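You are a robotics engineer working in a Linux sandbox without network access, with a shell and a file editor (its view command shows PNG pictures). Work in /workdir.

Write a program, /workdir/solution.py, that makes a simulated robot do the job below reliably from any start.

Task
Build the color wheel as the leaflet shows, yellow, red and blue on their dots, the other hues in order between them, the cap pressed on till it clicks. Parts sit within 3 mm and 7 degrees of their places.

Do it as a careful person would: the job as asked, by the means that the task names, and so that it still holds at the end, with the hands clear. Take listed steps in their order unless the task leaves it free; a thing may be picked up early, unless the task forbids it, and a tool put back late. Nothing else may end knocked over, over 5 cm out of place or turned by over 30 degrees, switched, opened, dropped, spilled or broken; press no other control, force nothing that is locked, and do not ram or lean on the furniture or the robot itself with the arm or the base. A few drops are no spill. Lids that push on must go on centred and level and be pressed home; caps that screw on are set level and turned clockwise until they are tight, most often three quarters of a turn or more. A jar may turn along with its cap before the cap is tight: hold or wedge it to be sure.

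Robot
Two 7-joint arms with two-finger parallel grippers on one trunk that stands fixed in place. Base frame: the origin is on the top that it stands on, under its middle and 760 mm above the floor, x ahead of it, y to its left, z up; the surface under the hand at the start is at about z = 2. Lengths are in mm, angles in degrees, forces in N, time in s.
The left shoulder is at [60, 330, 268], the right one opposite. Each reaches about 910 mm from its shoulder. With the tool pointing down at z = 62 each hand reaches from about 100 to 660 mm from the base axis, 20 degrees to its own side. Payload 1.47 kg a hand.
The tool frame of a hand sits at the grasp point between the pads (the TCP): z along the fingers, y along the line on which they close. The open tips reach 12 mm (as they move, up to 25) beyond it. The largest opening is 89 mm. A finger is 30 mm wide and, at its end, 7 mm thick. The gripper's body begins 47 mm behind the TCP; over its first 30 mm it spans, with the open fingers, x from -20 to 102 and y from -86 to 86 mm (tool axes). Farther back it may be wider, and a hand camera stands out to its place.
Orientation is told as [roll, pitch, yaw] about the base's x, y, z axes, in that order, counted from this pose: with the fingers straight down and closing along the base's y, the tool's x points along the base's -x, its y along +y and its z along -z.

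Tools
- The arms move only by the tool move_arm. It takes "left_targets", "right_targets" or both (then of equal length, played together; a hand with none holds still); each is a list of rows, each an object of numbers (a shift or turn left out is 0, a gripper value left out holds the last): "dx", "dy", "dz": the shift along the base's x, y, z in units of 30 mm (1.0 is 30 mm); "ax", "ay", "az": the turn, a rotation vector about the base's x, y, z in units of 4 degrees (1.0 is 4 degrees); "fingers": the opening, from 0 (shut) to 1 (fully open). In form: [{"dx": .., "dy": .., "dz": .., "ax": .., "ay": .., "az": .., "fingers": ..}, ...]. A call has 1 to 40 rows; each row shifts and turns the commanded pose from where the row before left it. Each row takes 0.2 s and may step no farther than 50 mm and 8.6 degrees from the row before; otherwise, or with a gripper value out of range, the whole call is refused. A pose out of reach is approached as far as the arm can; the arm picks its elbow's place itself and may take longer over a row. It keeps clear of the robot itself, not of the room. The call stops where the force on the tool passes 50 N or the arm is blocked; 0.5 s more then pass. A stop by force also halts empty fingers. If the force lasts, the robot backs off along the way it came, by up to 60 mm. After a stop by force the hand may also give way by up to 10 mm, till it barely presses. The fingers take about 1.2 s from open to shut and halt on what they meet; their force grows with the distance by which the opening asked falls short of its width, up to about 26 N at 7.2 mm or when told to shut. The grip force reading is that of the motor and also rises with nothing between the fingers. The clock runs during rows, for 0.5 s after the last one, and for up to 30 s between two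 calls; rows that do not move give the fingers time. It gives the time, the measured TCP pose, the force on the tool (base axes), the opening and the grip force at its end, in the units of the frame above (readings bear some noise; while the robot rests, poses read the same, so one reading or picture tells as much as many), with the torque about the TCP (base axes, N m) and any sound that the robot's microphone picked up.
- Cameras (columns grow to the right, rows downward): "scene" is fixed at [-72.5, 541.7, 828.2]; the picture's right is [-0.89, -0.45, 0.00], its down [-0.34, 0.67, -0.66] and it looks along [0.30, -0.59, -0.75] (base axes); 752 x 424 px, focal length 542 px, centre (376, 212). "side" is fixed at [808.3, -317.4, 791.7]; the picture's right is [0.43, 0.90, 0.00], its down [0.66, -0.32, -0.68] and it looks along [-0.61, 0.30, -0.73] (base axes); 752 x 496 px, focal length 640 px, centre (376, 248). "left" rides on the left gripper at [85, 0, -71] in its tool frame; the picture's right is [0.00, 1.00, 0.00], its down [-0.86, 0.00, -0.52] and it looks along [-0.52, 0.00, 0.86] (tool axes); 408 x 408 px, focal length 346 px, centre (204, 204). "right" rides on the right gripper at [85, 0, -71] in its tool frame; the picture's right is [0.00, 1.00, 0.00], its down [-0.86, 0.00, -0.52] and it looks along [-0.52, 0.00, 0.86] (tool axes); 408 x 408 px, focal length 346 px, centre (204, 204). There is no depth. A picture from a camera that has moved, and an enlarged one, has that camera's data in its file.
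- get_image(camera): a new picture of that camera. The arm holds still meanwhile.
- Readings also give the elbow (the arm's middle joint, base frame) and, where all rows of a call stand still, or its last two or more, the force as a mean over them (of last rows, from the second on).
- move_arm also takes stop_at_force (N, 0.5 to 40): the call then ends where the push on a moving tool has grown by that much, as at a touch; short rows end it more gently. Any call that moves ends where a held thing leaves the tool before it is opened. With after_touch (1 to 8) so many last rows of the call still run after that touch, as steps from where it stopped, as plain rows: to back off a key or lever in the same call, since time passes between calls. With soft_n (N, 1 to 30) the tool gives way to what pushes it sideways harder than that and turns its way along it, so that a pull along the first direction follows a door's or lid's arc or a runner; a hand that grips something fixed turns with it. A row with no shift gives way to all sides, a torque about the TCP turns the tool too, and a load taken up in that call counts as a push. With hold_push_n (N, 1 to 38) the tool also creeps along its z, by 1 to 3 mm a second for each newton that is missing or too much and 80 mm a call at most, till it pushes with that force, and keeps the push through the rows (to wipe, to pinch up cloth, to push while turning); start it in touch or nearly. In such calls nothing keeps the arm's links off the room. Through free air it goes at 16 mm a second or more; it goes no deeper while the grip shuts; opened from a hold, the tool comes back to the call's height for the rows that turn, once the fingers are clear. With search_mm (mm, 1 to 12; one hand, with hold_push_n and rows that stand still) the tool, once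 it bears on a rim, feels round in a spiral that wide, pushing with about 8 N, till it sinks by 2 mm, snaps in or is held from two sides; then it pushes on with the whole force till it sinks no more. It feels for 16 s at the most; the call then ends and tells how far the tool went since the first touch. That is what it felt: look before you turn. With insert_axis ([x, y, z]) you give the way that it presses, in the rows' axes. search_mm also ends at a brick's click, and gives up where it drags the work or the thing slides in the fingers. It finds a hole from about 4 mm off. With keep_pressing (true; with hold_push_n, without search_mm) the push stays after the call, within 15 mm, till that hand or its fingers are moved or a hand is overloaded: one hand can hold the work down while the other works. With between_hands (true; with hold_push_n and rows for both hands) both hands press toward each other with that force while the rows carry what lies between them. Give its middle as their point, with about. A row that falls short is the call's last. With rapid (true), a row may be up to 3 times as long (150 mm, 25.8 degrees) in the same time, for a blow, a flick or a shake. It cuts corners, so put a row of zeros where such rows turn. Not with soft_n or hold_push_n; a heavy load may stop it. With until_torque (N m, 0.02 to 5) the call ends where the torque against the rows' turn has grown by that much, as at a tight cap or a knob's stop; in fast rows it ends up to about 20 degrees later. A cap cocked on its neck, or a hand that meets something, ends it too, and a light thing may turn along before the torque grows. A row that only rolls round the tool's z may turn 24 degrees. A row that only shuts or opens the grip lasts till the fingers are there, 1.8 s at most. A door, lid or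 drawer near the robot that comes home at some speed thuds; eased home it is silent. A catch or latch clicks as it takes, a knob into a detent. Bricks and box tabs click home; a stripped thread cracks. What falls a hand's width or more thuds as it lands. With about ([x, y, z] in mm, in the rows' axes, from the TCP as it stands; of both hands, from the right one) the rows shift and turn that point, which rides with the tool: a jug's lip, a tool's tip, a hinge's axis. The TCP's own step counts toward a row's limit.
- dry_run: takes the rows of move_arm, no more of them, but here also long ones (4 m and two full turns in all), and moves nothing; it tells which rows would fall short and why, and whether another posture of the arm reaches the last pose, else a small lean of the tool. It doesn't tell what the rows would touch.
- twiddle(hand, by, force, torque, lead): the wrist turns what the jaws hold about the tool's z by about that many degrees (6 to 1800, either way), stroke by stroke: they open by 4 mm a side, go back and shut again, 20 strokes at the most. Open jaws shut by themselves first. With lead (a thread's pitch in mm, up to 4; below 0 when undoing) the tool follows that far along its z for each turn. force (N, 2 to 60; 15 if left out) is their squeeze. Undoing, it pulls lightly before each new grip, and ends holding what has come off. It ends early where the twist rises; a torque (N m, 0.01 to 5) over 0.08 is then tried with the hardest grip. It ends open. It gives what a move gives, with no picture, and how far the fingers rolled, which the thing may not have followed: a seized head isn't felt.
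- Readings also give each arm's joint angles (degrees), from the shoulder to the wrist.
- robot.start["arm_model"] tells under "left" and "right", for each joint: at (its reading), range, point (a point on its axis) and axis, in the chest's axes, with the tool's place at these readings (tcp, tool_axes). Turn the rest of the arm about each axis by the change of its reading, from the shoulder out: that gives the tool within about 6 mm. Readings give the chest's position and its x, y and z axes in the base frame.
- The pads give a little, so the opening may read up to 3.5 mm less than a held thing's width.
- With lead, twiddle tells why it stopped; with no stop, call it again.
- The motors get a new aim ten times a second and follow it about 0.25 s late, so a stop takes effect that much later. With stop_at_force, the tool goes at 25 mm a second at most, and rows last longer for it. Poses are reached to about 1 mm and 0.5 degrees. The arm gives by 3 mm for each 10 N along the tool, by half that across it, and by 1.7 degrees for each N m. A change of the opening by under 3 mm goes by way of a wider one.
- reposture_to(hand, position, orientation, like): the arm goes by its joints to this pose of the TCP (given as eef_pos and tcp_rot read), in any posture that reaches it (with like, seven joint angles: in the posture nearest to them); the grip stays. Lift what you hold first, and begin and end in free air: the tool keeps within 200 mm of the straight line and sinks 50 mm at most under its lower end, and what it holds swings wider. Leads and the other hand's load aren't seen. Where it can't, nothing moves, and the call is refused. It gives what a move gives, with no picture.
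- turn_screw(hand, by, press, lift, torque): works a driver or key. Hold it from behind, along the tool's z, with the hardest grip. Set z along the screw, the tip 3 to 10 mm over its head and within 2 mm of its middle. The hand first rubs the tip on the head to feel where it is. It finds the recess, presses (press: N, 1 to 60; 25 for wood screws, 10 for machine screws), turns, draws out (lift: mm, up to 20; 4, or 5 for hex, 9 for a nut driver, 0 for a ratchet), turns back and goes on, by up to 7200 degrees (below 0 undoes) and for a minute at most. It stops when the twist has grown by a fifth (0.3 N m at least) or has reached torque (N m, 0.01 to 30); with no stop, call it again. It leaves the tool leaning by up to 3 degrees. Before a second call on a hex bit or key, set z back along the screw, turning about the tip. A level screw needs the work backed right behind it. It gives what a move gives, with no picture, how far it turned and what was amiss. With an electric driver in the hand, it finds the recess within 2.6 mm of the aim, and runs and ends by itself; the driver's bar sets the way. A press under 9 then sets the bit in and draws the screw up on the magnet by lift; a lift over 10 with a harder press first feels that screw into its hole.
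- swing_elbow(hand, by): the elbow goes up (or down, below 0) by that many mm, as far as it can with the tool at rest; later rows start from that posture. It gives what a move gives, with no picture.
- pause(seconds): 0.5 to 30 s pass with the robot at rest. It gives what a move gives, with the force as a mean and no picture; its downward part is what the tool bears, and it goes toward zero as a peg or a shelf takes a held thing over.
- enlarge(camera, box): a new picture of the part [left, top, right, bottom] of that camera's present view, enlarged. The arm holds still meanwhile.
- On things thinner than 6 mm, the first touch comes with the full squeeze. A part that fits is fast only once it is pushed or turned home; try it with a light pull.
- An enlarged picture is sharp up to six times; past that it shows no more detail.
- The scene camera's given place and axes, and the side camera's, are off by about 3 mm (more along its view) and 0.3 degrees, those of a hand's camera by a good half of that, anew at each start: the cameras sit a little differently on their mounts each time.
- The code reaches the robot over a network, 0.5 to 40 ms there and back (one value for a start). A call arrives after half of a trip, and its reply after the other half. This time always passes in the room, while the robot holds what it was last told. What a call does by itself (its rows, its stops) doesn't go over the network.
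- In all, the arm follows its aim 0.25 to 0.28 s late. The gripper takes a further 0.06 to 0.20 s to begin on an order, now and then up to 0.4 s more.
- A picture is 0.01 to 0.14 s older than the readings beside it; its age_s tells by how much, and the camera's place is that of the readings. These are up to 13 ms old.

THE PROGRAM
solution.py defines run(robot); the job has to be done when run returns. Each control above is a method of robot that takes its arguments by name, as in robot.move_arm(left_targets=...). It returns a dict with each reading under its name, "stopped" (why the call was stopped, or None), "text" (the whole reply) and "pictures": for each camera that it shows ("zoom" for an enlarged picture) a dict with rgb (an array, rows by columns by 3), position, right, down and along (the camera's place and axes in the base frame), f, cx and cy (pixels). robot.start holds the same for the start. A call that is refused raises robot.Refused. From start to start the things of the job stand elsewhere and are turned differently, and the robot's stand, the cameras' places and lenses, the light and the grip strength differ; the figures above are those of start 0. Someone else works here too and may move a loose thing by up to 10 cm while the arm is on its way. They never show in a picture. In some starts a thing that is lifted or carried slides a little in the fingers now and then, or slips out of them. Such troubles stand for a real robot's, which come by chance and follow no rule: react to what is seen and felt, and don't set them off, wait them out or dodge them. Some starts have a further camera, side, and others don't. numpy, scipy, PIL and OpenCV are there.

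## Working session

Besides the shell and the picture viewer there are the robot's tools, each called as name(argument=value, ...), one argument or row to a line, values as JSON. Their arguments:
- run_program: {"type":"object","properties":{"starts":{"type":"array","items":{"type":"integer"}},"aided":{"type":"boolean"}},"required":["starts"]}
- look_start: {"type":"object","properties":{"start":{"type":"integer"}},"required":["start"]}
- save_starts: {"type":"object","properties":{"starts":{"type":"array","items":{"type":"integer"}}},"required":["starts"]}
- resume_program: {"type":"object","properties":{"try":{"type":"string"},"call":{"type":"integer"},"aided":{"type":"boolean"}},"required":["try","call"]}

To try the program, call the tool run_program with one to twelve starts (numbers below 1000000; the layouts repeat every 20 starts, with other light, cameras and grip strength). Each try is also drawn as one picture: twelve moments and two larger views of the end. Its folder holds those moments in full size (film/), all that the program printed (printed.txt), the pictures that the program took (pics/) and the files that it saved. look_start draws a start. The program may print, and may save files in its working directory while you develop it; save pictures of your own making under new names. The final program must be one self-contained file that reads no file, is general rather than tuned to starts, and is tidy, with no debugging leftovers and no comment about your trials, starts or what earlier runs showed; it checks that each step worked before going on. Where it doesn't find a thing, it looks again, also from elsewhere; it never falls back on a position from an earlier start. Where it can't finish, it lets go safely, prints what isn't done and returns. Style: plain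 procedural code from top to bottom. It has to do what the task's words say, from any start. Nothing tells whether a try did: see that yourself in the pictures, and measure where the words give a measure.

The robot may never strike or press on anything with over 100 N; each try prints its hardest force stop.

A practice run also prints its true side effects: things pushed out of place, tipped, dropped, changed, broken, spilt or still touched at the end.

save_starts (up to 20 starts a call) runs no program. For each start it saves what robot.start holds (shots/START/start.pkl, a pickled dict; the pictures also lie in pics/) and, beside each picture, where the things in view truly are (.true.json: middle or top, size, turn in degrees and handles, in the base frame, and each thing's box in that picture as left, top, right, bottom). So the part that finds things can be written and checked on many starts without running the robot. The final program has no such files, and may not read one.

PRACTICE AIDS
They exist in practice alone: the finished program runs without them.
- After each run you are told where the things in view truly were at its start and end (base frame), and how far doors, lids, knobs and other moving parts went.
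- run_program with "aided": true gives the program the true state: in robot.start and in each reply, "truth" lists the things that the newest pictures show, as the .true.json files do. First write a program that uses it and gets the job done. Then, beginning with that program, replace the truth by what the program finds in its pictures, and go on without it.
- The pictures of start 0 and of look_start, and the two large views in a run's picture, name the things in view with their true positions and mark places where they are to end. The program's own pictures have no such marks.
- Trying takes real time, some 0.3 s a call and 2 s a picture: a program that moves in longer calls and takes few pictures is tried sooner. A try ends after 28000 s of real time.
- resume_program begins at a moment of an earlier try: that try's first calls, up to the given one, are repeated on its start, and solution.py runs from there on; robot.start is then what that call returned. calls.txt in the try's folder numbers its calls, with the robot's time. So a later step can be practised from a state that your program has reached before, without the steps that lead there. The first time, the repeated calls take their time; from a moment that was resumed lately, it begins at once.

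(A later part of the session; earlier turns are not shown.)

```bash
cd /workdir && cat src/p4_arm.py
```

```text
# ---------------------------------------------------------------- the arms

DOWN = frame(np.diag([-1., 1., -1.]))
SIDES = {'left': 1, 'right': -1}
ROBOT = {}
HELD = {'left': None, 'right': None}


class Stuck(Exception):
    """The job cannot go on."""


def call(control, **arguments):
    """Uses one of the robot's controls and keeps its readings."""
    reply = getattr(ROBOT['link'], control)(**arguments)
    if 'left_eef_pos' in reply:
        ROBOT['now'] = reply
    return reply


def reading(hand, name):
    return np.array(ROBOT['now'][f'{hand}_{name}'], float)


def tool(hand):
    axes = Rotation.from_euler('xyz', reading(hand, 'tcp_rot'), degrees=True).as_matrix()
    return frame(axes, reading(hand, 'eef_pos')) @ DOWN


def shoulder(hand):
    return ROBOT['chest'] + ROBOT['arms'][hand]['point'][0]


def forward(hand, angles):
    """Tool poses, joint points and joint axes for rows of joint angles."""
    arm = ROBOT['arms'][hand]
    axes, origin = np.tile(np.eye(3), (len(angles), 1, 1)), np.tile(ROBOT['chest'], (len(angles), 1))
    points, pivots = [], []
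    for point, axis, change in zip(np.array(arm['point']), unit(np.array(arm['axis'])), (angles - arm['at']).T):
        points.append(axes @ point + origin)
        pivots.append(axes @ axis)
        axes = axes @ Rotation.from_rotvec(change[:, None] * axis, degrees=True).as_matrix()
        origin = points[-1] - axes @ point
    poses = np.tile(np.eye(4), (len(angles), 1, 1))
    poses[:, :3, :3], poses[:, :3, 3] = axes @ np.array(arm['tool_axes']).T, axes @ arm['tcp'] + origin
    return poses, np.stack(points, 1), np.stack(pivots, 1)


def postures(hand, poses):
    """Joint angles for tool poses, with the elbow up, and the degrees left before the arm is cramped."""
    wrist = poses[:, :3, 3] - 245 * poses[:, :3, 2] - shoulder(hand)
    angles = np.tile([0., -10, 0, 135, 0, 55, 0], (len(poses), 1))
    angles[:, 0] = np.degrees(np.arctan2(wrist[:, 1], wrist[:, 0])) * np.sign(ROBOT['arms'][hand]['axis'][0][2])
    reached, _, pivots = forward(hand, angles)
    have, want = reached[:, :3, 0], poses[:, :3, 0]
    angles[:, 6] = np.degrees(np.arctan2((np.cross(have, want) * pivots[:, 6]).sum(1), (have * want).sum(1)))
    free = [0, 1, 3, 4, 5, 6]
    for _ in range(12):
        reached, points, pivots = forward(hand, angles)
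        swing = Rotation.from_matrix(poses[:, :3, :3] @ reached[:, :3, :3].transpose(0, 2, 1)).as_rotvec()
        miss = np.c_[poses[:, :3, 3] - reached[:, :3, 3], 200 * swing]
        rates = np.concatenate([np.cross(pivots, reached[:, None, :3, 3] - points), 200 * pivots], 2)[:, free]
        step = np.degrees(np.linalg.solve(rates @ rates.transpose(0, 2, 1) + 30 * np.eye(6), rates @ miss[..., None]))[..., 0]
        angles[:, free] += step * np.minimum(1, 25 / (np.abs(step).max(1, keepdims=True) + 1e-9))
    angles[:, 6] = (angles[:, 6] + 180) % 360 - 180
    least, most = np.array([(-110, 110), (-80, 100), (-99, 99), (40, 176), (-100, 100), (15, 150), (-170, 170)]).T
    slack = np.minimum(angles - least, most - angles).min(1)
    return angles, np.where(np.linalg.norm(miss, axis=1) < 1, slack, -99)


def rows_along(start, poses, stride=45, swing=8.3, fingers=None):
    """The rows of move_arm that lead through the poses."""
    rows = []
    for pose in poses:
        move = pose[:3, 3] - start[:3, 3]
        spin = Rotation.from_matrix(pose[:3, :3] @ start[:3, :3].T).as_rotvec(degrees=True)
        count = int(max(np.linalg.norm(move) / stride, np.linalg.norm(spin) / swing)) + 1
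        rows += [dict(zip(('dx', 'dy', 'dz', 'ax', 'ay', 'az'), map(float, np.r_[move / 30, spin / 4] / count)))] * count
        start = pose
    return rows if fingers is None else [dict(row, fingers=fingers / 89) for row in rows]


def drive(hand, poses, stride=45, fingers=None, rest=2, **options):
    """Moves a hand through the poses and lets it come to rest. Gives why it was stopped, or None."""
    rows = rows_along(tool(hand), poses, stride, fingers=fingers) + [{'dx': 0.}] * rest
    for first in range(0, len(rows), 40):
        stopped = call('move_arm', **{hand + '_targets': rows[first:first + 40]}, **options)['stopped']
        if stopped:
            return stopped
    return None


def set_fingers(hand, width):
    call('move_arm', **{hand + '_targets': [{'fingers': width / 89}, {'dx': 0.}]})
    return float(reading(hand, 'width'))


def take_view(hand, target=None, radius=None):
    """A picture from a hand's camera, if asked enlarged round a point."""
    if target is None:
        picture = call('get_image', camera=hand)['pictures'][hand]
    else:
        whole = ROBOT['link'].start['pictures'][hand]
        x, y, depth = place(inverse(tool(hand) @ MOUNT[hand]), [target])[0]
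        size = whole['rgb'].shape[0]
        half = int(np.clip(radius * whole['f'] / depth, size / 10, size / 2))
        u, v = np.clip(whole['f'] * np.array([x, y]) / depth + (whole['cx'], whole['cy']), half, size - half).astype(int).tolist()
        picture = call('enlarge', camera=hand, box=[u - half, v - half, u + half, v + half])['pictures']['zoom']
    return make_view(picture, hand, tool(hand), float(reading(hand, 'width')))


# ---------------------------------------------------------------- keeping clear of things

CELL, MAP_CORNER, MAP_SIZE = 1.5, np.array([-150., -900.]), (640, 1200)
CLUTTER, LOOSE = 27, 45
WORLD = {}


def map_cells():
    return MAP_CORNER + CELL * np.stack(np.indices(MAP_SIZE), -1)


def cell_of(points):
    index = np.clip(np.round((points[..., :2] - MAP_CORNER) / CELL).astype(int), 0, np.array(MAP_SIZE) - 1)
    return index[..., 0], index[..., 1]


def stamp(heights, corners):
    """Raises a height map to the top of a convex solid."""
    planes = faces(corners)
    (i0, i1), (j0, j1) = cell_of(np.array([corners.min(0), corners.max(0)]))
    cells = MAP_CORNER + CELL * (np.stack(np.indices((i1 - i0 + 1, j1 - j0 + 1)), -1) + (i0, j0))
    z = -(cells @ planes[:, :2].T + planes[:, 3]) / np.where(planes[:, 2] == 0, 1e-6, planes[:, 2])
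    top, bottom = z[..., planes[:, 2] >= 0].min(-1), z[..., planes[:, 2] < 0].max(-1)
    patch = heights[i0:i1 + 1, j0:j1 + 1]
    patch[:] = np.maximum(patch, np.where(top >= bottom, top, 0))


def bare_room():
    """The height map before anything is seen: the table, and the robot's own columns."""
    heights, cells = np.full(MAP_SIZE, TABLE, np.float32), map_cells()
    heights[np.linalg.norm(cells, axis=2) < 75] = 900
    for hand in SIDES:
        distance = np.linalg.norm(cells - shoulder(hand)[:2], axis=2)
        heights[distance < 80], heights[distance < 60] = 15, 380
    return heights


def obstacles(without=None, brush=3):
    """Height maps of all that is known but one part: as it is for the fingers, widened for the rest of the hand."""
    heights = WORLD['room'].copy()
    if without is not None and without['pose'] is not None:
        heights[(heights == CLUTTER) & (np.linalg.norm(map_cells() - middle(without)[:2], axis=2) < 50)] = TABLE
    if WORLD['base'] is not None:
        for corners in [solid(RIM_OUTLINE, (0, 0), (RIM, 0))] + BASE['solids']:
            stamp(heights, place(WORLD['base'], corners))
    for part in WORLD['parts']:
        if part is not without and part['pose'] is not None:
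            for corners in part['shape']['solids']:
                stamp(heights, place(part['pose'], corners))
    return [cv2.dilate(heights, cv2.getStructuringElement(cv2.MORPH_ELLIPSE, (n, n))) for n in (brush, brush + 10)]


def shell(xs, ys, zs, spacing):
    """Points all over a box."""
    lines = [np.linspace(a, b, int(np.ceil(abs(b - a) / spacing)) + 1) for a, b in (xs, ys, zs)]
    points = np.array(list(itertools.product(*lines)))
    return points[((points == points.min(0)) | (points == points.max(0))).any(1)]


BULK = np.concatenate([shell((-37, 37), (-53, 53), (-160, -45), 16), shell((72, 111), (-15, 15), (-97, -64), 14),
                       shell((35, 80), (-15, 15), (-125, -90), 16), shell((-60, -33), (-22, 22), (-118, -80), 16),
                       solid(circle(46, 12), *[(z, 0) for z in range(-300, -160, 20)])])


def finger_points(width):
    tip, half = fingertip(width), width / 2
    one = np.concatenate([shell((-15.5, 15.5), (half, half + 7), (tip - 21, tip), 4),
                          shell((-10, 10), (half + 7, half + 13), (tip - 40, tip - 12), 6),
                          shell((-14, 14), (half, half + 50), (-55, tip - 40), 7)])
    return np.concatenate([one, one * (1, -1, 1)])


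def clearance(maps, poses, width, load=None):
    """For each tool pose, the least height of the hand and its load above the maps."""
    def above(heights, points):
        placed = (place(some, points) for some in np.array_split(poses, len(poses) // 200 + 1))
        return np.concatenate([(some[..., 2] - heights[cell_of(some)]).min(1) for some in placed])

    gap = np.minimum(above(maps[0], finger_points(width)), above(maps[1], BULK) - 6)
    return gap if load is None else np.minimum(gap, above(maps[0], load))


def forearm_clearance(maps, hand, angles):
    points = forward(hand, angles)[1]
    line = points[:, 3:4] + np.linspace(0, 1, 8)[:, None] * (points[:, 5:6] - points[:, 3:4])
    line = line[:, :, None] + 60 * np.array([(0, 0, -1), (.7, 0, -.7), (1, 0, 0)])
    heights = maps[1][cell_of(line)]
    return (line[..., 2] - np.where(heights > 370, 0, heights)).min((1, 2))


def swing(hand, first, last):
    """The joint angles and tool poses on the way from one posture to another, and the straight line beside it."""
    part = np.linspace(0, 1, int((np.abs(last - first) * (3, 3, 2, 3, 2, 2, 1)).max() / 8) + 2)[:, None]
    angles = first + part * (last - first)
    poses = forward(hand, angles)[0]
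    return angles, poses, poses[0, :3, 3] + part * (poses[-1, :3, 3] - poses[0, :3, 3])


def route(hand, goal, maps, width, load):
    """Postures that lead freely to a tool pose, as low and as few as may be; None if there are none."""
    def free(first, last):
        angles, poses, straight = swing(hand, first, last)
        return (np.linalg.norm(poses[:, :3, 3] - straight, axis=1).max() < 110
                and poses[:, 2, 3].min() > straight[:, 2].min() - 25
                and clearance(maps, poses, width, load).min() >= margin and forearm_clearance(maps, hand, angles).min() > 0)

    now, end = reading(hand, 'joint angles'), postures(hand, goal[None])[0][0]
    _, swung, straight = swing(hand, now, end)
    margin = min(8, clearance(maps, swung[[0, -1]], width, load).min() - 2)
    for lift, bend in itertools.product((0, 25, 60, 120, 200, 280), (.5, 0, 1)):
        poses = swung.copy()
        poses[:, :3, 3] = straight + (bend, bend, 0) * (swung[:, :3, 3] - straight)
        poses[:, 2, 3] = np.maximum(poses[:, 2, 3], straight[:, 2].min() + lift)
        angles, slack = postures(hand, poses[np.linspace(0, len(poses) - 1, 9).round().astype(int)])
        left, way = list(angles[slack > -3]) + [end], [now]
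        while left:
            reached = next((i for i in reversed(range(len(left))) if free(way[-1], left[i])), None)
            if reached is None:
                break
            way, left = way + [left[reached]], left[reached + 1:]
        if not left:
            return way[1:]
    return None


def travel(hand, goal, fingers=None):
    """Takes a hand, with what it holds, to a pose by a free way. Gives whether it got there."""
    part, width = HELD[hand], float(reading(hand, 'width'))
    if fingers and not part and abs(fingers - width) > 2:
        width = set_fingers(hand, fingers)
    maps = [np.maximum(heights, LOOSE) for heights in obstacles()]
    way = route(hand, goal, maps, width, part and place(part['held'], part['shape']['corners']))
    if way is None:
        return False
    for angles, pose in zip(way, [*forward(hand, np.array(way))[0][:-1], goal]):
        orientation = Rotation.from_matrix((pose @ DOWN)[:3, :3]).as_euler('xyz', degrees=True)
        try:
            if call('reposture_to', hand=hand, position=pose[:3, 3].tolist(), orientation=orientation.tolist(),
                    like=angles.tolist())['stopped']:
                return False
        except ROBOT['link'].Refused:
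            return False
    drive(hand, [], rest=1)
    off = twist(inverse(goal) @ tool(hand))
    return np.linalg.norm(off[:3]) < 6 and np.linalg.norm(off[3:]) < 3


def park(hand):
    """Lifts a hand and takes it out to its own side, clear of the work and of the other arm."""
    spot = shoulder(hand) * (1, 1, 0) + (200, 240 * SIDES[hand], 420)
    if np.linalg.norm(tool(hand)[:3, 3] - spot) < 20:
        return True
    poses = np.array([shift(*spot) @ turn(z=yaw) @ DOWN for yaw in range(0, 360, 20)])
    roll = postures(hand, poses)[0][:, 6]
    order = np.abs(roll - np.clip(reading(hand, 'joint angles')[6], -100, 100)).argsort()
    return any(travel(hand, pose) for pose in poses[order[:3]])


def make_room(hand):
    if not park('left' if hand == 'right' else 'right'):
        raise Stuck('the other arm could not be moved out of the way')


def look(hand, point, distance, unlike=(), radius=None, slants=(0, 15, 31, 45)):
    """A view of a point, from a side that differs from the views given; None if there is no such place."""
    poses = np.array([turn(z=yaw) @ turn(y=31.2 - slant) @ DOWN for yaw in range(0, 360, 15) for slant in slants])
    sight = (poses @ MOUNT[hand])[:, :3, 2]
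    poses[:, :3, 3] = point - distance * sight - (poses @ MOUNT[hand])[:, :3, 3]
    make_room(hand)
    maps = obstacles()
    angles, slack = postures(hand, poses)
    cost = np.abs(angles - reading(hand, 'joint angles')) @ (1, 1, 0, 1, 1, 1, .4) + 4 * np.maximum(25 - slack, 0)
    for view in unlike:
        apart = np.degrees(np.arccos(np.clip(sight @ unit(point - camera(view)[:3, 3]), -1, 1)))
        cost += 12 * np.maximum(35 - apart, 0)
    usable = np.nonzero((slack > 5) & (clearance(maps, poses, 89) > 25))[0]
    for index in usable[cost[usable].argsort()][:5]:
        if travel(hand, poses[index], 89):
            return take_view(hand, point if radius else None, radius)
    return None
```

```bash
cd /workdir && cat src/p5_table.py src/p6_plan.py
```

```text
# ---------------------------------------------------------------- getting to know the table

def slope_beyond(foot):
    """The heights to keep above for a leaflet that leans back from this x."""
    return np.clip(1.9 * (map_cells()[..., 0] - foot), 0, 290).astype(np.float32)


def views_of(hand, point, distance, radius=None, slants=((0, 10), (20, 31))):
    """Views of a point from different sides, one for each group of slants."""
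    views = []
    for some in slants:
        view = look(hand, np.array(point, float), distance, views, radius, some)
        views += [view] if view else []
    return views


def survey(distance=390, xs=(255,), ys=(460, 265, 70)):
    """Views of the whole table."""
    WORLD['views'] = [view for hand in ('right', 'left') for y in ys for x in xs
                      for view in views_of(hand, (x, y * SIDES[hand], TRAY_TOP), distance)]
    return WORLD['views']


def map_room(views):
    """The height map of all but the kit: the leaflet, the trays, and room for the low things round them."""
    foot, middle_y, _ = find_leaflet(views)
    WORLD['trays'] = find_trays(views, foot)
    x, y = map_cells().transpose(2, 0, 1)
    room = np.maximum(bare_room(), np.where(np.abs(y - middle_y) < LEAFLET_WIDTH / 2 + 25, slope_beyond(foot - 8), slope_beyond(foot + 70)))
    if len(WORLD['trays']) < 2:
        WORLD['room'] = np.maximum(room, CLUTTER)
        return
    corners = [place(tray, TRAY['corners']) for tray in WORLD['trays']]
    ys = np.concatenate(corners)[:, 1]
    for tray in corners:
        stamp(room, tray)
    WORLD['room'] = np.where((x > foot - 8) | (y < ys.min() - 12) | (y > ys.max() + 12), np.maximum(room, CLUTTER), room)


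def hiding(without=None):
    """The faces of the parts that may hide an edge."""
    return [moved_faces(part['pose'], planes) for part in WORLD['parts'] for planes in part['shape']['faces']
            if part is not without and part['pose'] is not None]


def set_base(pose):
    """Takes the base to be at this pose, with the parts that are in it."""
    for part in WORLD['parts']:
        if part['done']:
            part['pose'] = pose @ inverse(WORLD['base']) @ part['pose']
    WORLD['base'] = pose


def study_base(views):
    """Finds the base and looks closely at it with both hands, which also sets their cameras right."""
    pose = find_base(views)
    if pose is None:
        pose = find_base(survey())
    if pose is None:
        raise Stuck('the base was not found')
    set_base(pose)
    centre = place(pose, [(0, 0, RIM)])[0]
    close = [view for hand in SIDES for view in views_of(hand, centre, 215, None, ((0, 10), (45, 55), (15, 31)))]
    set_base(calibrate(close + views, pose))


def taken(part, pose):
    """Whether another part is known to lie there."""
    return any(other is not part and other['pose'] is not None and np.linalg.norm(middle(other) - middle(part, pose)) < 12
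               for other in WORLD['parts'])


def close_up(part):
    """How many mm round a part its close views show."""
    return 95 if part['kind'] == 'pointer' else 65


def inspect(part, guess):
    """Looks closely for a part at and near a pose. Gives how well it fits, its pose and the views."""
    point, views, others = middle(part, guess), [], hiding(part)
    for hand in sorted(SIDES, key=lambda hand: -point[1] * SIDES[hand]):
        if len(views) < 2:
            views += views_of(hand, point, 215, close_up(part), ((0, 15, 31), (31, 45)))
    pose, share = settle(views, part, guess, others=others)
    found = sightings(views, part, point, 60, others) + [(likely(part, pose, share), pose, views)]
    return max([one for one in found if not taken(part, one[1])], key=lambda one: one[0], default=(0, None, []))


def locate(part):
    """Finds a part: where it was last seen, else where the survey shows it, else in a new and closer survey."""
    def guesses():
        if part['pose'] is not None:
            yield part['pose']
        for views in (lambda: WORLD['views'], survey, lambda: survey(270, (170, 310), (540, 420, 300, 180, 60))):
            yield from [pose for share, pose, _ in sightings(views(), part) if share > .25 and not taken(part, pose)][:4]

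    for guess in guesses():
        share, pose, views = inspect(part, guess)
        if share > .5:
            part.update(pose=pose, views=views)
            return
    raise Stuck(f"the {part['name']} was not found")


def begin(robot):
    ROBOT.update(link=robot, now=robot.start, arms=robot.start['arm_model'],
                 chest=np.array(robot.start['chest position'], float))
    WORLD.update(base=None, parts=kit(), room=np.maximum(bare_room(), slope_beyond(350)))
    for hand in SIDES:
        MOUNT[hand] = inverse(tool(hand)) @ camera_given(robot.start['pictures'][hand])
        drive(hand, [shift(z=max(0, 350 - tool(hand)[2, 3])) @ tool(hand)], rest=0)
    views = survey()
    map_room(views)
    study_base(views)
    for part in WORLD['parts']:
        found = [one for one in sightings(views, part) if not taken(part, one[1])]
        part['pose'] = found[0][1] if found else None


# ---------------------------------------------------------------- choosing a grip

TURNS = np.array([turn(z=angle) for angle in range(0, 360, 15)])
LUCK = np.random.default_rng(0)

# Width of the knob or body, the heights between which it is gripped, the height that the pads must stay above,
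# the degrees between the ways to close on it, and the degrees between turns that leave the part alike.
Handle = collections.namedtuple('Handle', 'width low high floor closings alike')
HANDLES = {'center': Handle(12.2, 9, 24.3, 11, 15, 360), 'round tile': Handle(12.2, 9, 24.3, 11, 15, 360),
           'square tile': Handle(11.5, 9, 21.6, 11, 90, 360), 'collar': Handle(16.9, .5, 23.5, -99, 15, 15),
           'pointer': Handle(21.6, .5, 10.5, 2, 180, 180), 'cap': Handle(16, .5, 12, -99, 15, 15)}


def profiles(handle):
    """Tool poses on a part that close along its y, and what each costs for a less sure hold."""
    axis, found = np.linspace((0, 0, handle.low), (0, 0, handle.high), 40), []
    for pitch, aside in itertools.product(range(-180, 180, 15), (0, -6, 6, -11.5, 11.5)):
        fitting = []
        for depth in np.arange(8.5, -3, -1):
            grip = shift(z=(handle.low + handle.high) / 2) @ turn(y=pitch) @ DOWN @ shift(-aside, 0, depth - 25)
            x, _, z = place(inverse(grip), axis).T
            contact = ((np.abs(x) < 14) & (z < 24)).mean() * (handle.high - handle.low)
            if contact > 5.5 and place(grip, box((-15.5, 15.5), (0,), (0, 25)))[:, 2].min() >= handle.floor:
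                fitting.append((grip, 30 / contact + abs(aside) / 20))
        found += fitting[:8:2] if handle.floor < 0 else fitting[:1]
    return np.array([grip for grip, _ in found]), np.array([cost for _, cost in found])


PROFILES = {kind: profiles(handle) for kind, handle in HANDLES.items()}


def ease(hand, poses, width, maps, margin=1.2):
    """What it costs to have the tool at each pose; infinite where it would touch something or be cramped."""
    lean = tilt(poses @ DOWN)
    cost, at = np.full(len(poses), np.inf), np.nonzero(lean < 62)[0]
    if len(at):
        _, one, same = np.unique(poses[at, :3, :3].round(2).reshape(-1, 9), axis=0, return_index=True, return_inverse=True)
        angles, slack = postures(hand, poses[at[one]])
        slack = np.where(forearm_clearance(maps, hand, angles) > 0, slack, -99)[same.ravel()]
        at, slack = at[slack > 4], slack[slack > 4]
        gap, roomy = clearance(maps, poses[at], width), clearance([maps[1]] * 2, poses[at], width) > 0
        stretch = np.linalg.norm(poses[at, :2, 3] - shoulder(hand)[:2], axis=1)
        cost[at] = np.where(gap > margin, (lean[at] / 12) ** 2 + np.maximum(25 - slack, 0) ** 2 / 50 + np.maximum(3 - gap, 0)
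                            + 1.5 * ~roomy + np.maximum(stretch - 400, 0) / 80, np.inf)
    return cost


def grip_costs(hand, part, pose, width, maps, wanted=slice(None)):
    """The cost of each profile at each turn about the part's axis."""
    grips, step = PROFILES[part['kind']][0], HANDLES[part['kind']].closings // 15
    costs = np.full((len(grips), len(TURNS)), np.inf)
    poses = pose @ TURNS[::step] @ grips[wanted, None]
    costs[wanted, ::step] = ease(hand, poses.reshape(-1, 4, 4), width, maps).reshape(poses.shape[:2])
    return costs


def alike(part, pose):
    """The poses that a part may be taken to have. A round one is turned to have its y level."""
    if HANDLES[part['kind']].alike == 15:
        pose = pose @ turn(z=np.degrees(np.arctan2(pose[2, 1], pose[2, 0])))
    return [pose, pose @ shift(z=24) @ turn(y=180)] if part['kind'] == 'collar' else [pose]


def picks(part, start, doubt=0):
    """The ways to pick a part up: hand, the pose that it is taken to have, and the costs of the grips."""
    maps, unsure, found = obstacles(part), PROFILES[part['kind']][1][:, None], []
    for hand, pose in itertools.product(SIDES, alike(part, start)):
        costs = grip_costs(hand, part, pose, HANDLES[part['kind']].width + 10, maps) + unsure + part['failed'].count(hand) * 4
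        found.append((hand, pose, costs + doubt * (LUCK.random(len(TURNS)) + LUCK.random(unsure.shape) + LUCK.random())))
    return found


def best_move(part, ways, target):
    """The cheapest of the ways to pick a part up that also lets it be put at a pose: cost, hand, pose and grip."""
    handle, maps, moves = HANDLES[part['kind']], obstacles(part), []
    for hand, pose, costs in ways:
        least = costs.min(1)
        put = grip_costs(hand, part, target, handle.width + 6, maps, np.isfinite(least) & (least <= np.sort(least)[:60].max()))
        costs = costs + np.min([np.roll(put, k, 1) for k in range(0, len(TURNS), handle.alike // 15)], 0)
        profile, k = np.unravel_index(costs.argmin(), costs.shape)
        moves.append((costs[profile, k], hand, pose, TURNS[k] @ PROFILES[part['kind']][0][profile]))
    return min(moves, key=lambda move: move[0])


def homes(part):
    """Where a part may be let go to end at home, and what that costs: the collar can slide the last of the way."""
    return [(WORLD['base'] @ part['home'] @ shift(z=drop), drop / 3) for drop in ((0, 8, 16) if part['kind'] == 'collar' else (0,))]


def rests(part, attitudes):
    """Poses in which a part touches free table near the middle, with these attitudes turned all round."""
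    free = cv2.distanceTransform((obstacles(part)[0] <= TABLE + .1).astype(np.uint8), cv2.DIST_L2, 5) * CELL
    cells, spots = map_cells(), []
    spare = free - np.linalg.norm(part['shape']['corners'][:, :2], axis=1).max()
    score = np.minimum(spare, 35) + 5 * np.minimum(spare - 12, 0) - .15 * np.linalg.norm(cells - (230, 0), axis=2)
    score[cells[..., 0] < 130] = -np.inf
    for _ in range(3):
        spots.append(cells.reshape(-1, 2)[score.argmax()])
        score[np.linalg.norm(cells - spots[-1], axis=2) < 90] = -np.inf
    turned = [spin @ frame(attitude[:3, :3]) for attitude in attitudes for spin in TURNS[::3]]
    return [[shift(*(spot - middle(part, pose)[:2]), TABLE - lowest(part, pose)) @ pose for pose in turned] for spot in spots]


def way_home(part, ways):
    moves = [(best_move(part, ways, home), extra) for home, extra in homes(part)]
    return min(((move[0] + extra, *move[1:]) for move, extra in moves), key=lambda move: move[0])


def plan(part, doubt):
    """A hand, the part's pose and a grip that take it home; or else, with a pose to rest it in, nearer to that."""
    ways = picks(part, part['pose'], doubt)
    cost, *move = way_home(part, ways)
    if cost < 45:
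        return *move, None
    attitudes = [np.eye(4), part['pose']] + [turn(y=90)] * (part['kind'] == 'cap')
    for poses in rests(part, attitudes):
        for first, rest in sorted(((best_move(part, ways, rest), rest) for rest in poses), key=lambda pair: pair[0][0]):
            settled = rest if tilt(rest) > 45 else shift(*rest[:2, 3], TABLE) @ turn(z=twist(rest)[5])
            if first[0] < cost and way_home(part, picks(part, settled))[0] < 45:
                return *first[1:], rest
    if np.isinf(cost):
        raise Stuck(f"no grip was found for the {part['name']}")
    return *move, None
```

```bash
cd /workdir && cat src/p7_job.py; cat dbg.py build.py lg.sh sv.py dev.py
```

```text
# ---------------------------------------------------------------- moving a part

def backed(goal, distance):
    """A tool pose drawn back from a grip, as near to straight up as the pads allow."""
    closing = goal[:3, 1]
    return shift(*distance * unit(np.array([0, 0, 1]) - closing[2] * closing)) @ goal


def feel(hand, goal, force=4):
    """Moves to a pose, slowly at the end, till something is touched. Gives the mm that were left."""
    way = goal[:3, 3] - tool(hand)[:3, 3]
    near = shift(*-unit(way) * 14) @ goal
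    if np.linalg.norm(way) < 18 or not drive(hand, [near], 4, rest=0, stop_at_force=force):
        drive(hand, [goal], 1.5, stop_at_force=force)
    return (goal[:3, 3] - tool(hand)[:3, 3]) @ unit(way)


def holds(hand, part):
    return -4.5 < reading(hand, 'width') - HANDLES[part['kind']].width < 4


def let_go(hand, part, rise=65):
    """Opens the fingers just enough and draws back."""
    set_fingers(hand, HANDLES[part['kind']].width + 6)
    if HELD[hand]:
        part['pose'], HELD[hand] = tool(hand) @ part['held'], None
    drive(hand, [backed(tool(hand), 20)], 5, rest=0)
    drive(hand, [shift(z=rise - 20) @ tool(hand)], 20)


def pick_up(hand, part, grip):
    """Checks that a part is still there, grips it and lifts it. Gives whether it is held."""
    make_room(hand)
    if not travel(hand, backed(part['pose'] @ grip, 65), HANDLES[part['kind']].width + 10):
        return False
    view, others = take_view(hand, middle(part), close_up(part) - 15), hiding(part)
    pose, _ = settle(part['views'] + [view], part, part['pose'], (2, 1.5, 1, .7), others)
    if support([view], part, pose, others) < .35:
        return False
    part['pose'], goal = pose, pose @ grip
    drive(hand, [backed(goal, 40)], 20, rest=1)
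    short = feel(hand, goal)
    if short > 1.5:
        drive(hand, [backed(tool(hand), 1)])
    if short < 6:
        set_fingers(hand, 0)
    if not holds(hand, part):
        let_go(hand, part)
        return False
    part.update(held=inverse(tool(hand)) @ pose, pose=None)
    HELD[hand] = part
    drive(hand, [backed(tool(hand), 14)], 4, rest=0)
    drive(hand, [shift(z=max(85 - lowest(part, tool(hand) @ part['held']), 0)) @ tool(hand)], 20, rest=1)
    return True


def measure_held(hand, part):
    """Looks how a part sits in the fingers. Gives its pose in the room, or None if it is gone."""
    guess = tool(hand) @ part['held']
    view = take_view(hand, middle(part, guess), close_up(part) - 20)
    if not holds(hand, part):
        return None
    pose, share = fit([view], part['shape'], guess, part['paint'], (3, 1.5, 3, 2, 6, 8), axes=tool(hand) @ shift(z=20))
    part['held'] = inverse(tool(hand)) @ pose
    return pose


def aim(hand, part, targets):
    """The easiest of the targets for a part as it is held, turned in any way that leaves it alike; or None."""
    handle, maps = HANDLES[part['kind']], obstacles(brush=1)
    spins = TURNS[::handle.alike // 15]
    poses = np.concatenate([target @ spins for target, _ in targets])
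    costs = ease(hand, poses @ inverse(part['held']), handle.width + 6, maps, 0) + np.repeat([extra for _, extra in targets], len(spins))
    roll = postures(hand, poses @ inverse(part['held']))[0][:, 6] - reading(hand, 'joint angles')[6]
    return poses[(costs + np.abs(roll) / 200).argmin()] if np.isfinite(costs).any() else None


def put_down(hand, part, rest):
    """Carries a part to its home or a resting pose, lines it up by sight, lowers it by touch and lets go."""
    target = aim(hand, part, homes(part) if rest is None else [(rest, 0)])
    if target is None:
        raise Stuck('no aim')
    above = place(inverse(WORLD['base']), [target[:3, 3]])[0, 2]
    on_pin = rest is None and not part['home'][:2, 3].any()
    entry, high = PIN_TOP + 4 - above if on_pin else 9, PIN_TOP + 18 - above
    if not travel(hand, shift(z=high) @ target @ inverse(part['held'])):
        raise Stuck('no way')
    for tries in range(5):
        pose = measure_held(hand, part)
        if pose is None:
            let_go(hand, part, 20)
            return
        if tries < 2:
            base_in_place(hand, part)
        wanted = target @ shift(z=entry)
        off = twist(inverse(wanted) @ pose)
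        if np.linalg.norm(off[:2]) < .6 and abs(off[2]) < 3 and np.linalg.norm(off[3:]) < 1.5:
            break
        goal = wanted @ inverse(pose) @ tool(hand)
        if tries == 0:
            drive(hand, [shift(z=tool(hand)[2, 3] - goal[2, 3]) @ goal], rest=0)
        drive(hand, [goal], 5, stop_at_force=4)
    short = feel(hand, shift(*-target[:3, 2] * (entry + off[2] + 1.5)) @ tool(hand))
    if part['kind'] == 'cap' and rest is None:
        press_cap(hand, part)
    let_go(hand, part)


def base_in_place(hand, part):
    view = take_view(hand)
    others = hiding() + [moved_faces(tool(hand) @ part['held'], planes) for planes in part['shape']['faces']]
    return fit([view], BASE, WORLD['base'], None, (2, 2, .5, .2, .2, 1.5), (3, 2, 1.5, 1, 1), others)


def press_cap(hand, part):
    for force in (8, 15, 25):
        call('move_arm', **{hand + '_targets': [{'dx': 0.}] * 8}, hold_push_n=force)


def misplacement(part, pose):
    """The mm and the degrees by which a pose is off the part's home."""
    home, alike_at = WORLD['base'] @ part['home'], HANDLES[part['kind']].alike
    off = min((inverse(home) @ one for one in alike(part, pose)), key=tilt)
    yaw = (np.degrees(np.arctan2(off[1, 0], off[0, 0])) + alike_at / 2) % alike_at - alike_at / 2
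    return np.linalg.norm(off[:3, 3]), max(tilt(off), abs(yaw) * (alike_at > 15))


def at_home(part):
    distance, angle = misplacement(part, part['pose'])
    return distance < 2.2 and angle < 4


def install(part):
    """Brings a part home, trying anew till it is seen to be there."""
    for attempt in range(8):
        locate(part)
        if at_home(part):
            part['done'] = True
            return
        hand, part['pose'], grip, rest = plan(part, 2 * attempt)
        if pick_up(hand, part, grip):
            put_down(hand, part, rest)
        else:
            part['failed'].append(hand)
    raise Stuck(f"the {part['name']} could not be put in its place")


def run(robot):
    try:
        begin(robot)
        for part in WORLD['parts']:
            install(part)
    except Stuck as reason:
        print(f'Not finished: {reason}.')
    for hand in SIDES:
        park(hand)

# ======== development only
import pickle as _pk, time as _time, functools as _ft
np.set_printoptions(suppress=True,linewidth=250,precision=1)
_N={'v':0,'c':0}; _LOG=open('log.txt','w')
def _log(*a):
    print('[%d %.0f]'%(_N['c'],ROBOT['now']['t'] if 'now' in ROBOT else 0),*a,file=_LOG,flush=True)
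_call=call
def call(control,**k):
    try: r=_call(control,**k)
    except Exception as e: _log('   ! refused',control,str(e)[:80],np.round(k.get('position',0)),np.round(k.get('like',0))); raise
    if control!='dry_run': _N['c']+=1
    if r.get('truth'): _N['truth']=r['truth']
    odd=[l[:150] for l in r['text'].split('\n') if any(w in l for w in ('reach','sound','heard','short','click','thud','search','sank','sunk'))]
    if r.get('stopped') or odd: _log('   !',control,r.get('stopped'),odd)
    return r
_mv=make_view
def make_view(picture,hand,tl,width):
    v=_mv(picture,hand,tl,width); _N['v']+=1; v['id']=_N['v']
    p=dict(picture,hand=hand,tool=tl,width=width,truth=_N.get('truth'),mount=dict(MOUNT),call=_N['c'],held=HELD[hand] and HELD[hand]['held'],base=WORLD.get('base'),poses={q['name']:q['pose'] for q in WORLD['parts']})
    _pk.dump(p,open('v%03d.pkl'%_N['v'],'wb')); return v
def _wrap(name,fmt):
    if name not in globals(): return
    f=globals()[name]
    @_ft.wraps(f)
    def g(*a,**k):
        t=_time.process_time(); r=f(*a,**k); s=fmt(r,*a,**k)
        if s is not None: _log(name,s,'(%.1fs)'%(_time.process_time()-t) if _time.process_time()-t>1 else '')
        return r
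    globals()[name]=g
def _p(T): return None if T is None else '%s y%.1f t%.1f'%(T[:3,3].round(1),np.degrees(np.arctan2(T[1,0],T[0,0])),tilt(T))
_wrap('travel',lambda r,h,goal,*a,**k: None if r and abs(reading(h,'joint angles')[2])<25 else '%s %s to %s at %s q %s want %s'%(h,r,_p(goal),_p(tool(h)),reading(h,'joint angles').round(),postures(h,goal[None])[0][0].round()))
_wrap('look',lambda r,h,P,d,*a,**k: '%s %s %s -> %s'%(h,np.round(P),d,r and r['id']))
_wrap('calibrate',lambda r,v,p:'%s share %.2f L %s R %s'%(_p(r),fit(v,BASE,r,None,[.1]*6,(1,))[1],MOUNT['left'][:3,3].round(1),MOUNT['right'][:3,3].round(1)))

_wrap('map_room',lambda r,v:'trays %s'%[_p(t) for t in WORLD['trays']])
def _tr(part):
    t=[t for t in _N.get('truth') or [] if t['name']==part['name']]
    return 'true %s y%s t%s'%(t[0]['centre'],(t[0]['yaw']+270)%360-180,t[0].get('tilt')) if t else ''
_wrap('inspect',lambda r,p,g:'%s %.2f %s mid %s v%s %s'%(p['name'],r[0],_p(r[1]),r[1] is not None and middle(p,r[1]).round(1),[v['id'] for v in r[2]],_tr(p)))
_wrap('plan',lambda r,p,d:'%s %s lean %.0f pitch %.0f c%s rest %s'%(p['name'],r[0],tilt(r[1]@r[2]@DOWN),twist(r[2]@DOWN)[4] if 0 else tilt(r[2]@DOWN),place(inverse(r[2]),[(0,0,16)])[0].round(),_p(r[3])))
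_wrap('support',lambda r,v,p,pose,*a:'%.2f v%s %s'%(r,[x['id'] for x in v],_p(pose)))
_wrap('feel',lambda r,h,g,*a:'short %.1f F%s'%(r,reading(h,'contact_force')))
_wrap('pick_up',lambda r,h,p,g:'%s w%.1f'%(r,reading(h,'width')))
_mh=measure_held
def measure_held(hand,part):
    b=part['held'].copy(); r=_mh(hand,part); T=shift(z=20)
    _log('held v%d'%_N['v'],'w%.1f'%reading(hand,'width'),r is not None and ('moved',twist(inverse(T)@part['held']@inverse(b)@T).round(1),'off',twist(inverse(WORLD['base']@part['home'])@r).round(1))); return r
_wrap('base_in_place',lambda r,h,p:'%.2f %s'%(r[1],twist(inverse(WORLD['base'])@r[0]).round(1)) if isinstance(r,tuple) else str(r))
_wrap('misplacement',lambda r,p,pose:'%s %.1f mm %.1f deg %s'%(p['name'],*r,twist(inverse(WORLD['base']@p['home'])@pose).round(1)[:5]))
_wrap('aim',lambda r,h,p,t:None if r is not None else 'NONE gap %s'%[clearance(obstacles(),(x@inverse(p['held']))[None],HANDLES[p['kind']].width+6).round(1) for x,_ in t])
import glob,sys
s=''.join(open(f).read() for f in sorted(glob.glob('/workdir/src/p*.py'))).rstrip()+'\n'
for f in sys.argv[1:]: s+=open(f).read()
open('/workdir/solution.py','w').write(s); compile(s,'s','exec'); print(len(s.split('\n')),'lines')
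# lg.sh runprefix [n] : odd lines of each log
for d in runs/$1*; do echo "== $d $(tail -1 $d/calls.txt | cut -c1-20) $(tail -2 $d/printed.txt | cut -c1-200)"; grep -v "^\[[0-9 ]*\] look" $d/log.txt | cut -c1-${3:-200} | head -${2:-5}; done
# sv.py run part ids... : draw views with the part pose known at that time
from dev import *
d='runs/'+sys.argv[1]; name=sys.argv[2].replace('_',' '); ids=list(map(int,sys.argv[3:])); ims=[]
for i in ids:
    v=lv(d+'/v%03d'%i); MOUNT.update(v['p']['mount']); part=[p for p in kit() if p['name']==name][0]; pose=v['p']['poses'][name]
    if pose is None and v['p'].get('held') is not None: pose=v['p']['tool']@v['p']['held']
    ims.append(label(draw(v,[(part['shape'],pose)] if pose is not None else []),'%d age %.2f'%(i,v['p'].get('age_s',-1))))
tile_up(ims,4)
import pickle,glob,time,sys,os
_src=''.join(open(f).read() for f in sorted(glob.glob('/workdir/src/p*.py')))
exec(compile(_src,'solution','exec'))
np.set_printoptions(suppress=True,linewidth=200,precision=2)
def lv(f,hand=None):
    p=pickle.load(open(f+'.pkl','rb'))
    if 'tool' not in p: p['tool']=frame(Rotation.from_euler('xyz',p['rot'],degrees=True).as_matrix()@np.diag([-1.,1,-1]),p['tcp'])
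    v=make_view(p,p.get('hand',hand),p['tool'],p['width']); v['p']=p; v['name']=f; return v
def draw(view,items,zoom=1,crop=None,others=()):
    im=np.ascontiguousarray((255*np.clip(view['rgb'],0,1)**.7).astype(np.uint8)[:,:,::-1]); o=np.zeros(2)
    if crop is not None:
        c,d=project(view,[crop[0]]); h=max(8,int(crop[1]*view['f']/d[0])); o=c[0].round()-h; zoom=crop[2]/(2*h)
        im=cv2.warpAffine(im,np.array([[zoom,0,(-o[0]+.5)*zoom-.5],[0,zoom,(-o[1]+.5)*zoom-.5]]),(crop[2],crop[2]),flags=cv2.INTER_CUBIC)
    elif zoom!=1: im=cv2.resize(im,None,fx=zoom,fy=zoom,interpolation=cv2.INTER_CUBIC)
    for form,pose in items:
        P,_,_,ol=visible_edges(view,form,pose,others)
        for u,k in zip(project(view,P)[0],ol): cv2.circle(im,tuple((((u-o+.5)*zoom-.5)*8).round().astype(int)),7,(255,255,255) if k else (255,255,0),-1,cv2.LINE_AA,3)
    return im
def tile_up(ims,cols,out='/workdir/v/a.png'):
    H=max(i.shape[0] for i in ims);W_=max(i.shape[1] for i in ims); m=np.zeros((-(-len(ims)//cols)*H,cols*W_,3),np.uint8)
    for k,i in enumerate(ims): m[k//cols*H:k//cols*H+i.shape[0],k%cols*W_:k%cols*W_+i.shape[1]]=i
    cv2.imwrite(out,m)
def label(im,s): cv2.putText(im,str(s),(3,13),0,.42,(0,255,255),1); return im
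def true_pose(t): return shift(t['centre'][0],t['centre'][1],t['centre'][2]-t['size'][2]/2)@turn(z=t['yaw']+90)
def lrun(d,ids=None):
    fs=sorted(glob.glob(d+'/v[0-9]*.pkl')); last=pickle.load(open(fs[-1],'rb')); MOUNT.update(last['mount'])
    if abs(MOUNT['left'][0,3])<20:
        if not os.path.exists(d+'/mount.pkl'):
            for f in fs[:12]: p=pickle.load(open(f,'rb')); MOUNT[p['hand']]=inverse(p['tool'])@camera_given(p)
            b=calibrate([lv(f[:-4]) for f in fs[:18]],last['base']); pickle.dump((dict(MOUNT),b),open(d+'/mount.pkl','wb'))
        MOUNT.update(pickle.load(open(d+'/mount.pkl','rb'))[0])
    return [lv(f[:-4]) for f in fs if ids is None or int(f[-7:-4]) in ids]
MOUNT.update({h:frame(np.array([(0, 1, 0), (-.8554, 0, -.518), (-.518, 0, .8554)]).T, (85, 0, -71)) for h in SIDES}); LENS=MOUNT['left'].copy()
```

```bash
cd /workdir; cat t13.py t14.py t15.py; ls runs; ls shots
```

```text
from dev import *
st=pickle.load(open('shots/0/start.pkl','rb'))
ROBOT.update(now=st,arms=st['arm_model'],chest=np.array(st['chest position'],float))
print({k:len(v[0]) for k,v in PROFILES.items()})
def _p(T): return None if T is None else '%s y%.0f t%.0f'%(T[:3,3].round(1),np.degrees(np.arctan2(T[1,0],T[0,0])),tilt(T))
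for s in map(int,sys.argv[1:]):
    V=lrun('runs/012_start%d'%s); WORLD.update(base=V[-1]['p']['base'],parts=kit()); tr={t['name']:t for v in V for t in v['p']['truth']}
    map_room(V[:12]); print('==',s,find_leaflet(V[:12]))
    for part in WORLD['parts']:
        f=[o for o in sightings(V[:12],part) if not taken(part,o[1])]; part['pose']=f[0][1] if f else None; part['sc']=[round(o[0],2) for o in f[:3]]
    for part in WORLD['parts']:
        if part['pose'] is None: print(part['name'],'NONE'); continue
        t=time.time()
        try: hand,pose,grip,rest=plan(part,0)
        except Stuck as e: print(e,_p(part['pose'])); continue
        g=pose@grip; e=(middle(part)-tr[part['name']]['centre']).round(1) if part['name'] in tr else None
        if tilt(g@DOWN)>3 or rest is not None or e is None or np.abs(e).max()>2: print(' ',part['name'],np.array(part['sc']),_p(part['pose']),e,hand,'lean %.0f pitch %.0f'%(tilt(g@DOWN),tilt(grip@DOWN)),_p(rest),'%.1fs'%(time.time()-t))
        part['pose']=WORLD['base']@part['home']
from dev import *
st=pickle.load(open('shots/0/start.pkl','rb'))
ROBOT.update(now=st,arms=st['arm_model'],chest=np.array(st['chest position'],float))
def _p(T): return None if T is None else '%s y%.0f t%.0f'%(T[:3,3].round(1),np.degrees(np.arctan2(T[1,0],T[0,0])),tilt(T))
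def world(s):
    f='v/w%d.pkl'%s
    if not os.path.exists(f):
        V=lrun('runs/012_start%d'%s); WORLD.update(base=V[-1]['p']['base'],parts=kit()); map_room(V[:12])
        for part in WORLD['parts']:
            fo=[o for o in sightings(V[:12],part) if not taken(part,o[1])]; part['pose']=fo[0][1] if fo else None
        pickle.dump((WORLD['base'],WORLD['room'],WORLD['trays'],[p['pose'] for p in WORLD['parts']]),open(f,'wb'))
    b,r,t,P=pickle.load(open(f,'rb')); WORLD.update(base=b,room=r,trays=t,parts=kit())
    for p,q in zip(WORLD['parts'],P): p['pose']=q
def upto(name):
    for p in WORLD['parts']:
        if p['name']==name: return p
        p['pose']=WORLD['base']@p['home']
def diag(part,pose,n=4):
    h=HANDLES[part['kind']]; maps=obstacles(part); G=(TURNS[::h.closings//15][None]@PROFILES[part['kind']][0][:,None]).reshape(-1,4,4); P=pose@G
    k=tilt(P@DOWN)<62; P,G=P[k],G[k]; gap=clearance(maps,P,h.width+10)
    for hand in SIDES:
        q,sl=postures(hand,P); fc=forearm_clearance(maps,hand,q)
        print('  ',hand,len(P),'gap',(gap>1.2).sum(),'slack',(sl>4).sum(),'both',((gap>1.2)&(sl>4)).sum(),'all',((gap>1.2)&(sl>4)&(fc>0)).sum())
        for i in np.argsort(-np.minimum(gap,sl/2))[:n]: print('      lean %.0f pitch %.0f gap %.1f slack %.0f fore %.0f'%(tilt(P[i]@DOWN),tilt(G[i]@DOWN),gap[i],sl[i],fc[i]),q[i].round(),'z',P[i][:3,2].round(1),'x',P[i][:3,0].round(1))
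if __name__=='__main__':
    print([ (j, r) for j,r in enumerate(st['arm_model']['left']['range'])]); print(np.array(st['arm_model']['left']['point']).round())
    for s,name in ((14,'blue center piece'),(14,'violet tile'),(12,'violet tile'),(17,'amber tile')):
        world(s); p=upto(name); print(s,name,_p(p['pose']),p['pose'][:3,2]); diag(p,p['pose'],3)
from t14 import *
from t14 import _p
for s in map(int,sys.argv[1:]):
    world(s); print('==',s)
    for part in WORLD['parts']:
        if part['name']=='collar' and s in (14,17,19,15):
            c={14:(163,-455,-20),17:(166,-548,0),19:(166,-478,0),15:(238,-349,90)}[s]
            part['pose']=shift(c[0],c[1],10.25)@turn(z=c[2])@turn(y=90)@shift(z=-12)
        t=time.time()
        try: hand,pose,grip,rest=plan(part,0)
        except Stuck as e: print(e,_p(part['pose'])); continue
        g=pose@grip
        if tilt(g@DOWN)>20 or rest is not None or part['name']=='collar': print(' ',part['name'],_p(part['pose']),hand,'lean %.0f pitch %.0f'%(tilt(g@DOWN),tilt(grip@DOWN)),g[:3,2].round(1),_p(rest),'%.1fs'%(time.time()-t))
        if rest is not None and tilt(rest)>45:
            part['pose']=rest; hand,pose,grip,rest=plan(part,0); g=pose@grip; print('     then',hand,'lean %.0f pitch %.0f'%(tilt(g@DOWN),tilt(grip@DOWN)),_p(rest))
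        part['pose']=WORLD['base']@part['home']
002_start0
003_start0
004_start3
005_start6
006_start6
007_start10
007_start17
008_start0
008_start1
008_start11
008_start12
008_start2
008_start4
008_start5
008_start6
008_start7
009_start13
009_start14
009_start15
009_start16
009_start18
009_start19
009_start3
009_start8
009_start9
010_start3
011_start14
011_start17
011_start19
011_start2
012_start12
012_start14
012_start15
012_start17
012_start19
012_start2
012_start7
013_start0
013_start3
013_start7
014_start7
015_start3
015_start7
0
1
10
11
12
13
14
15
16
17
18
19
2
3
4
5
6
7
8
9
```

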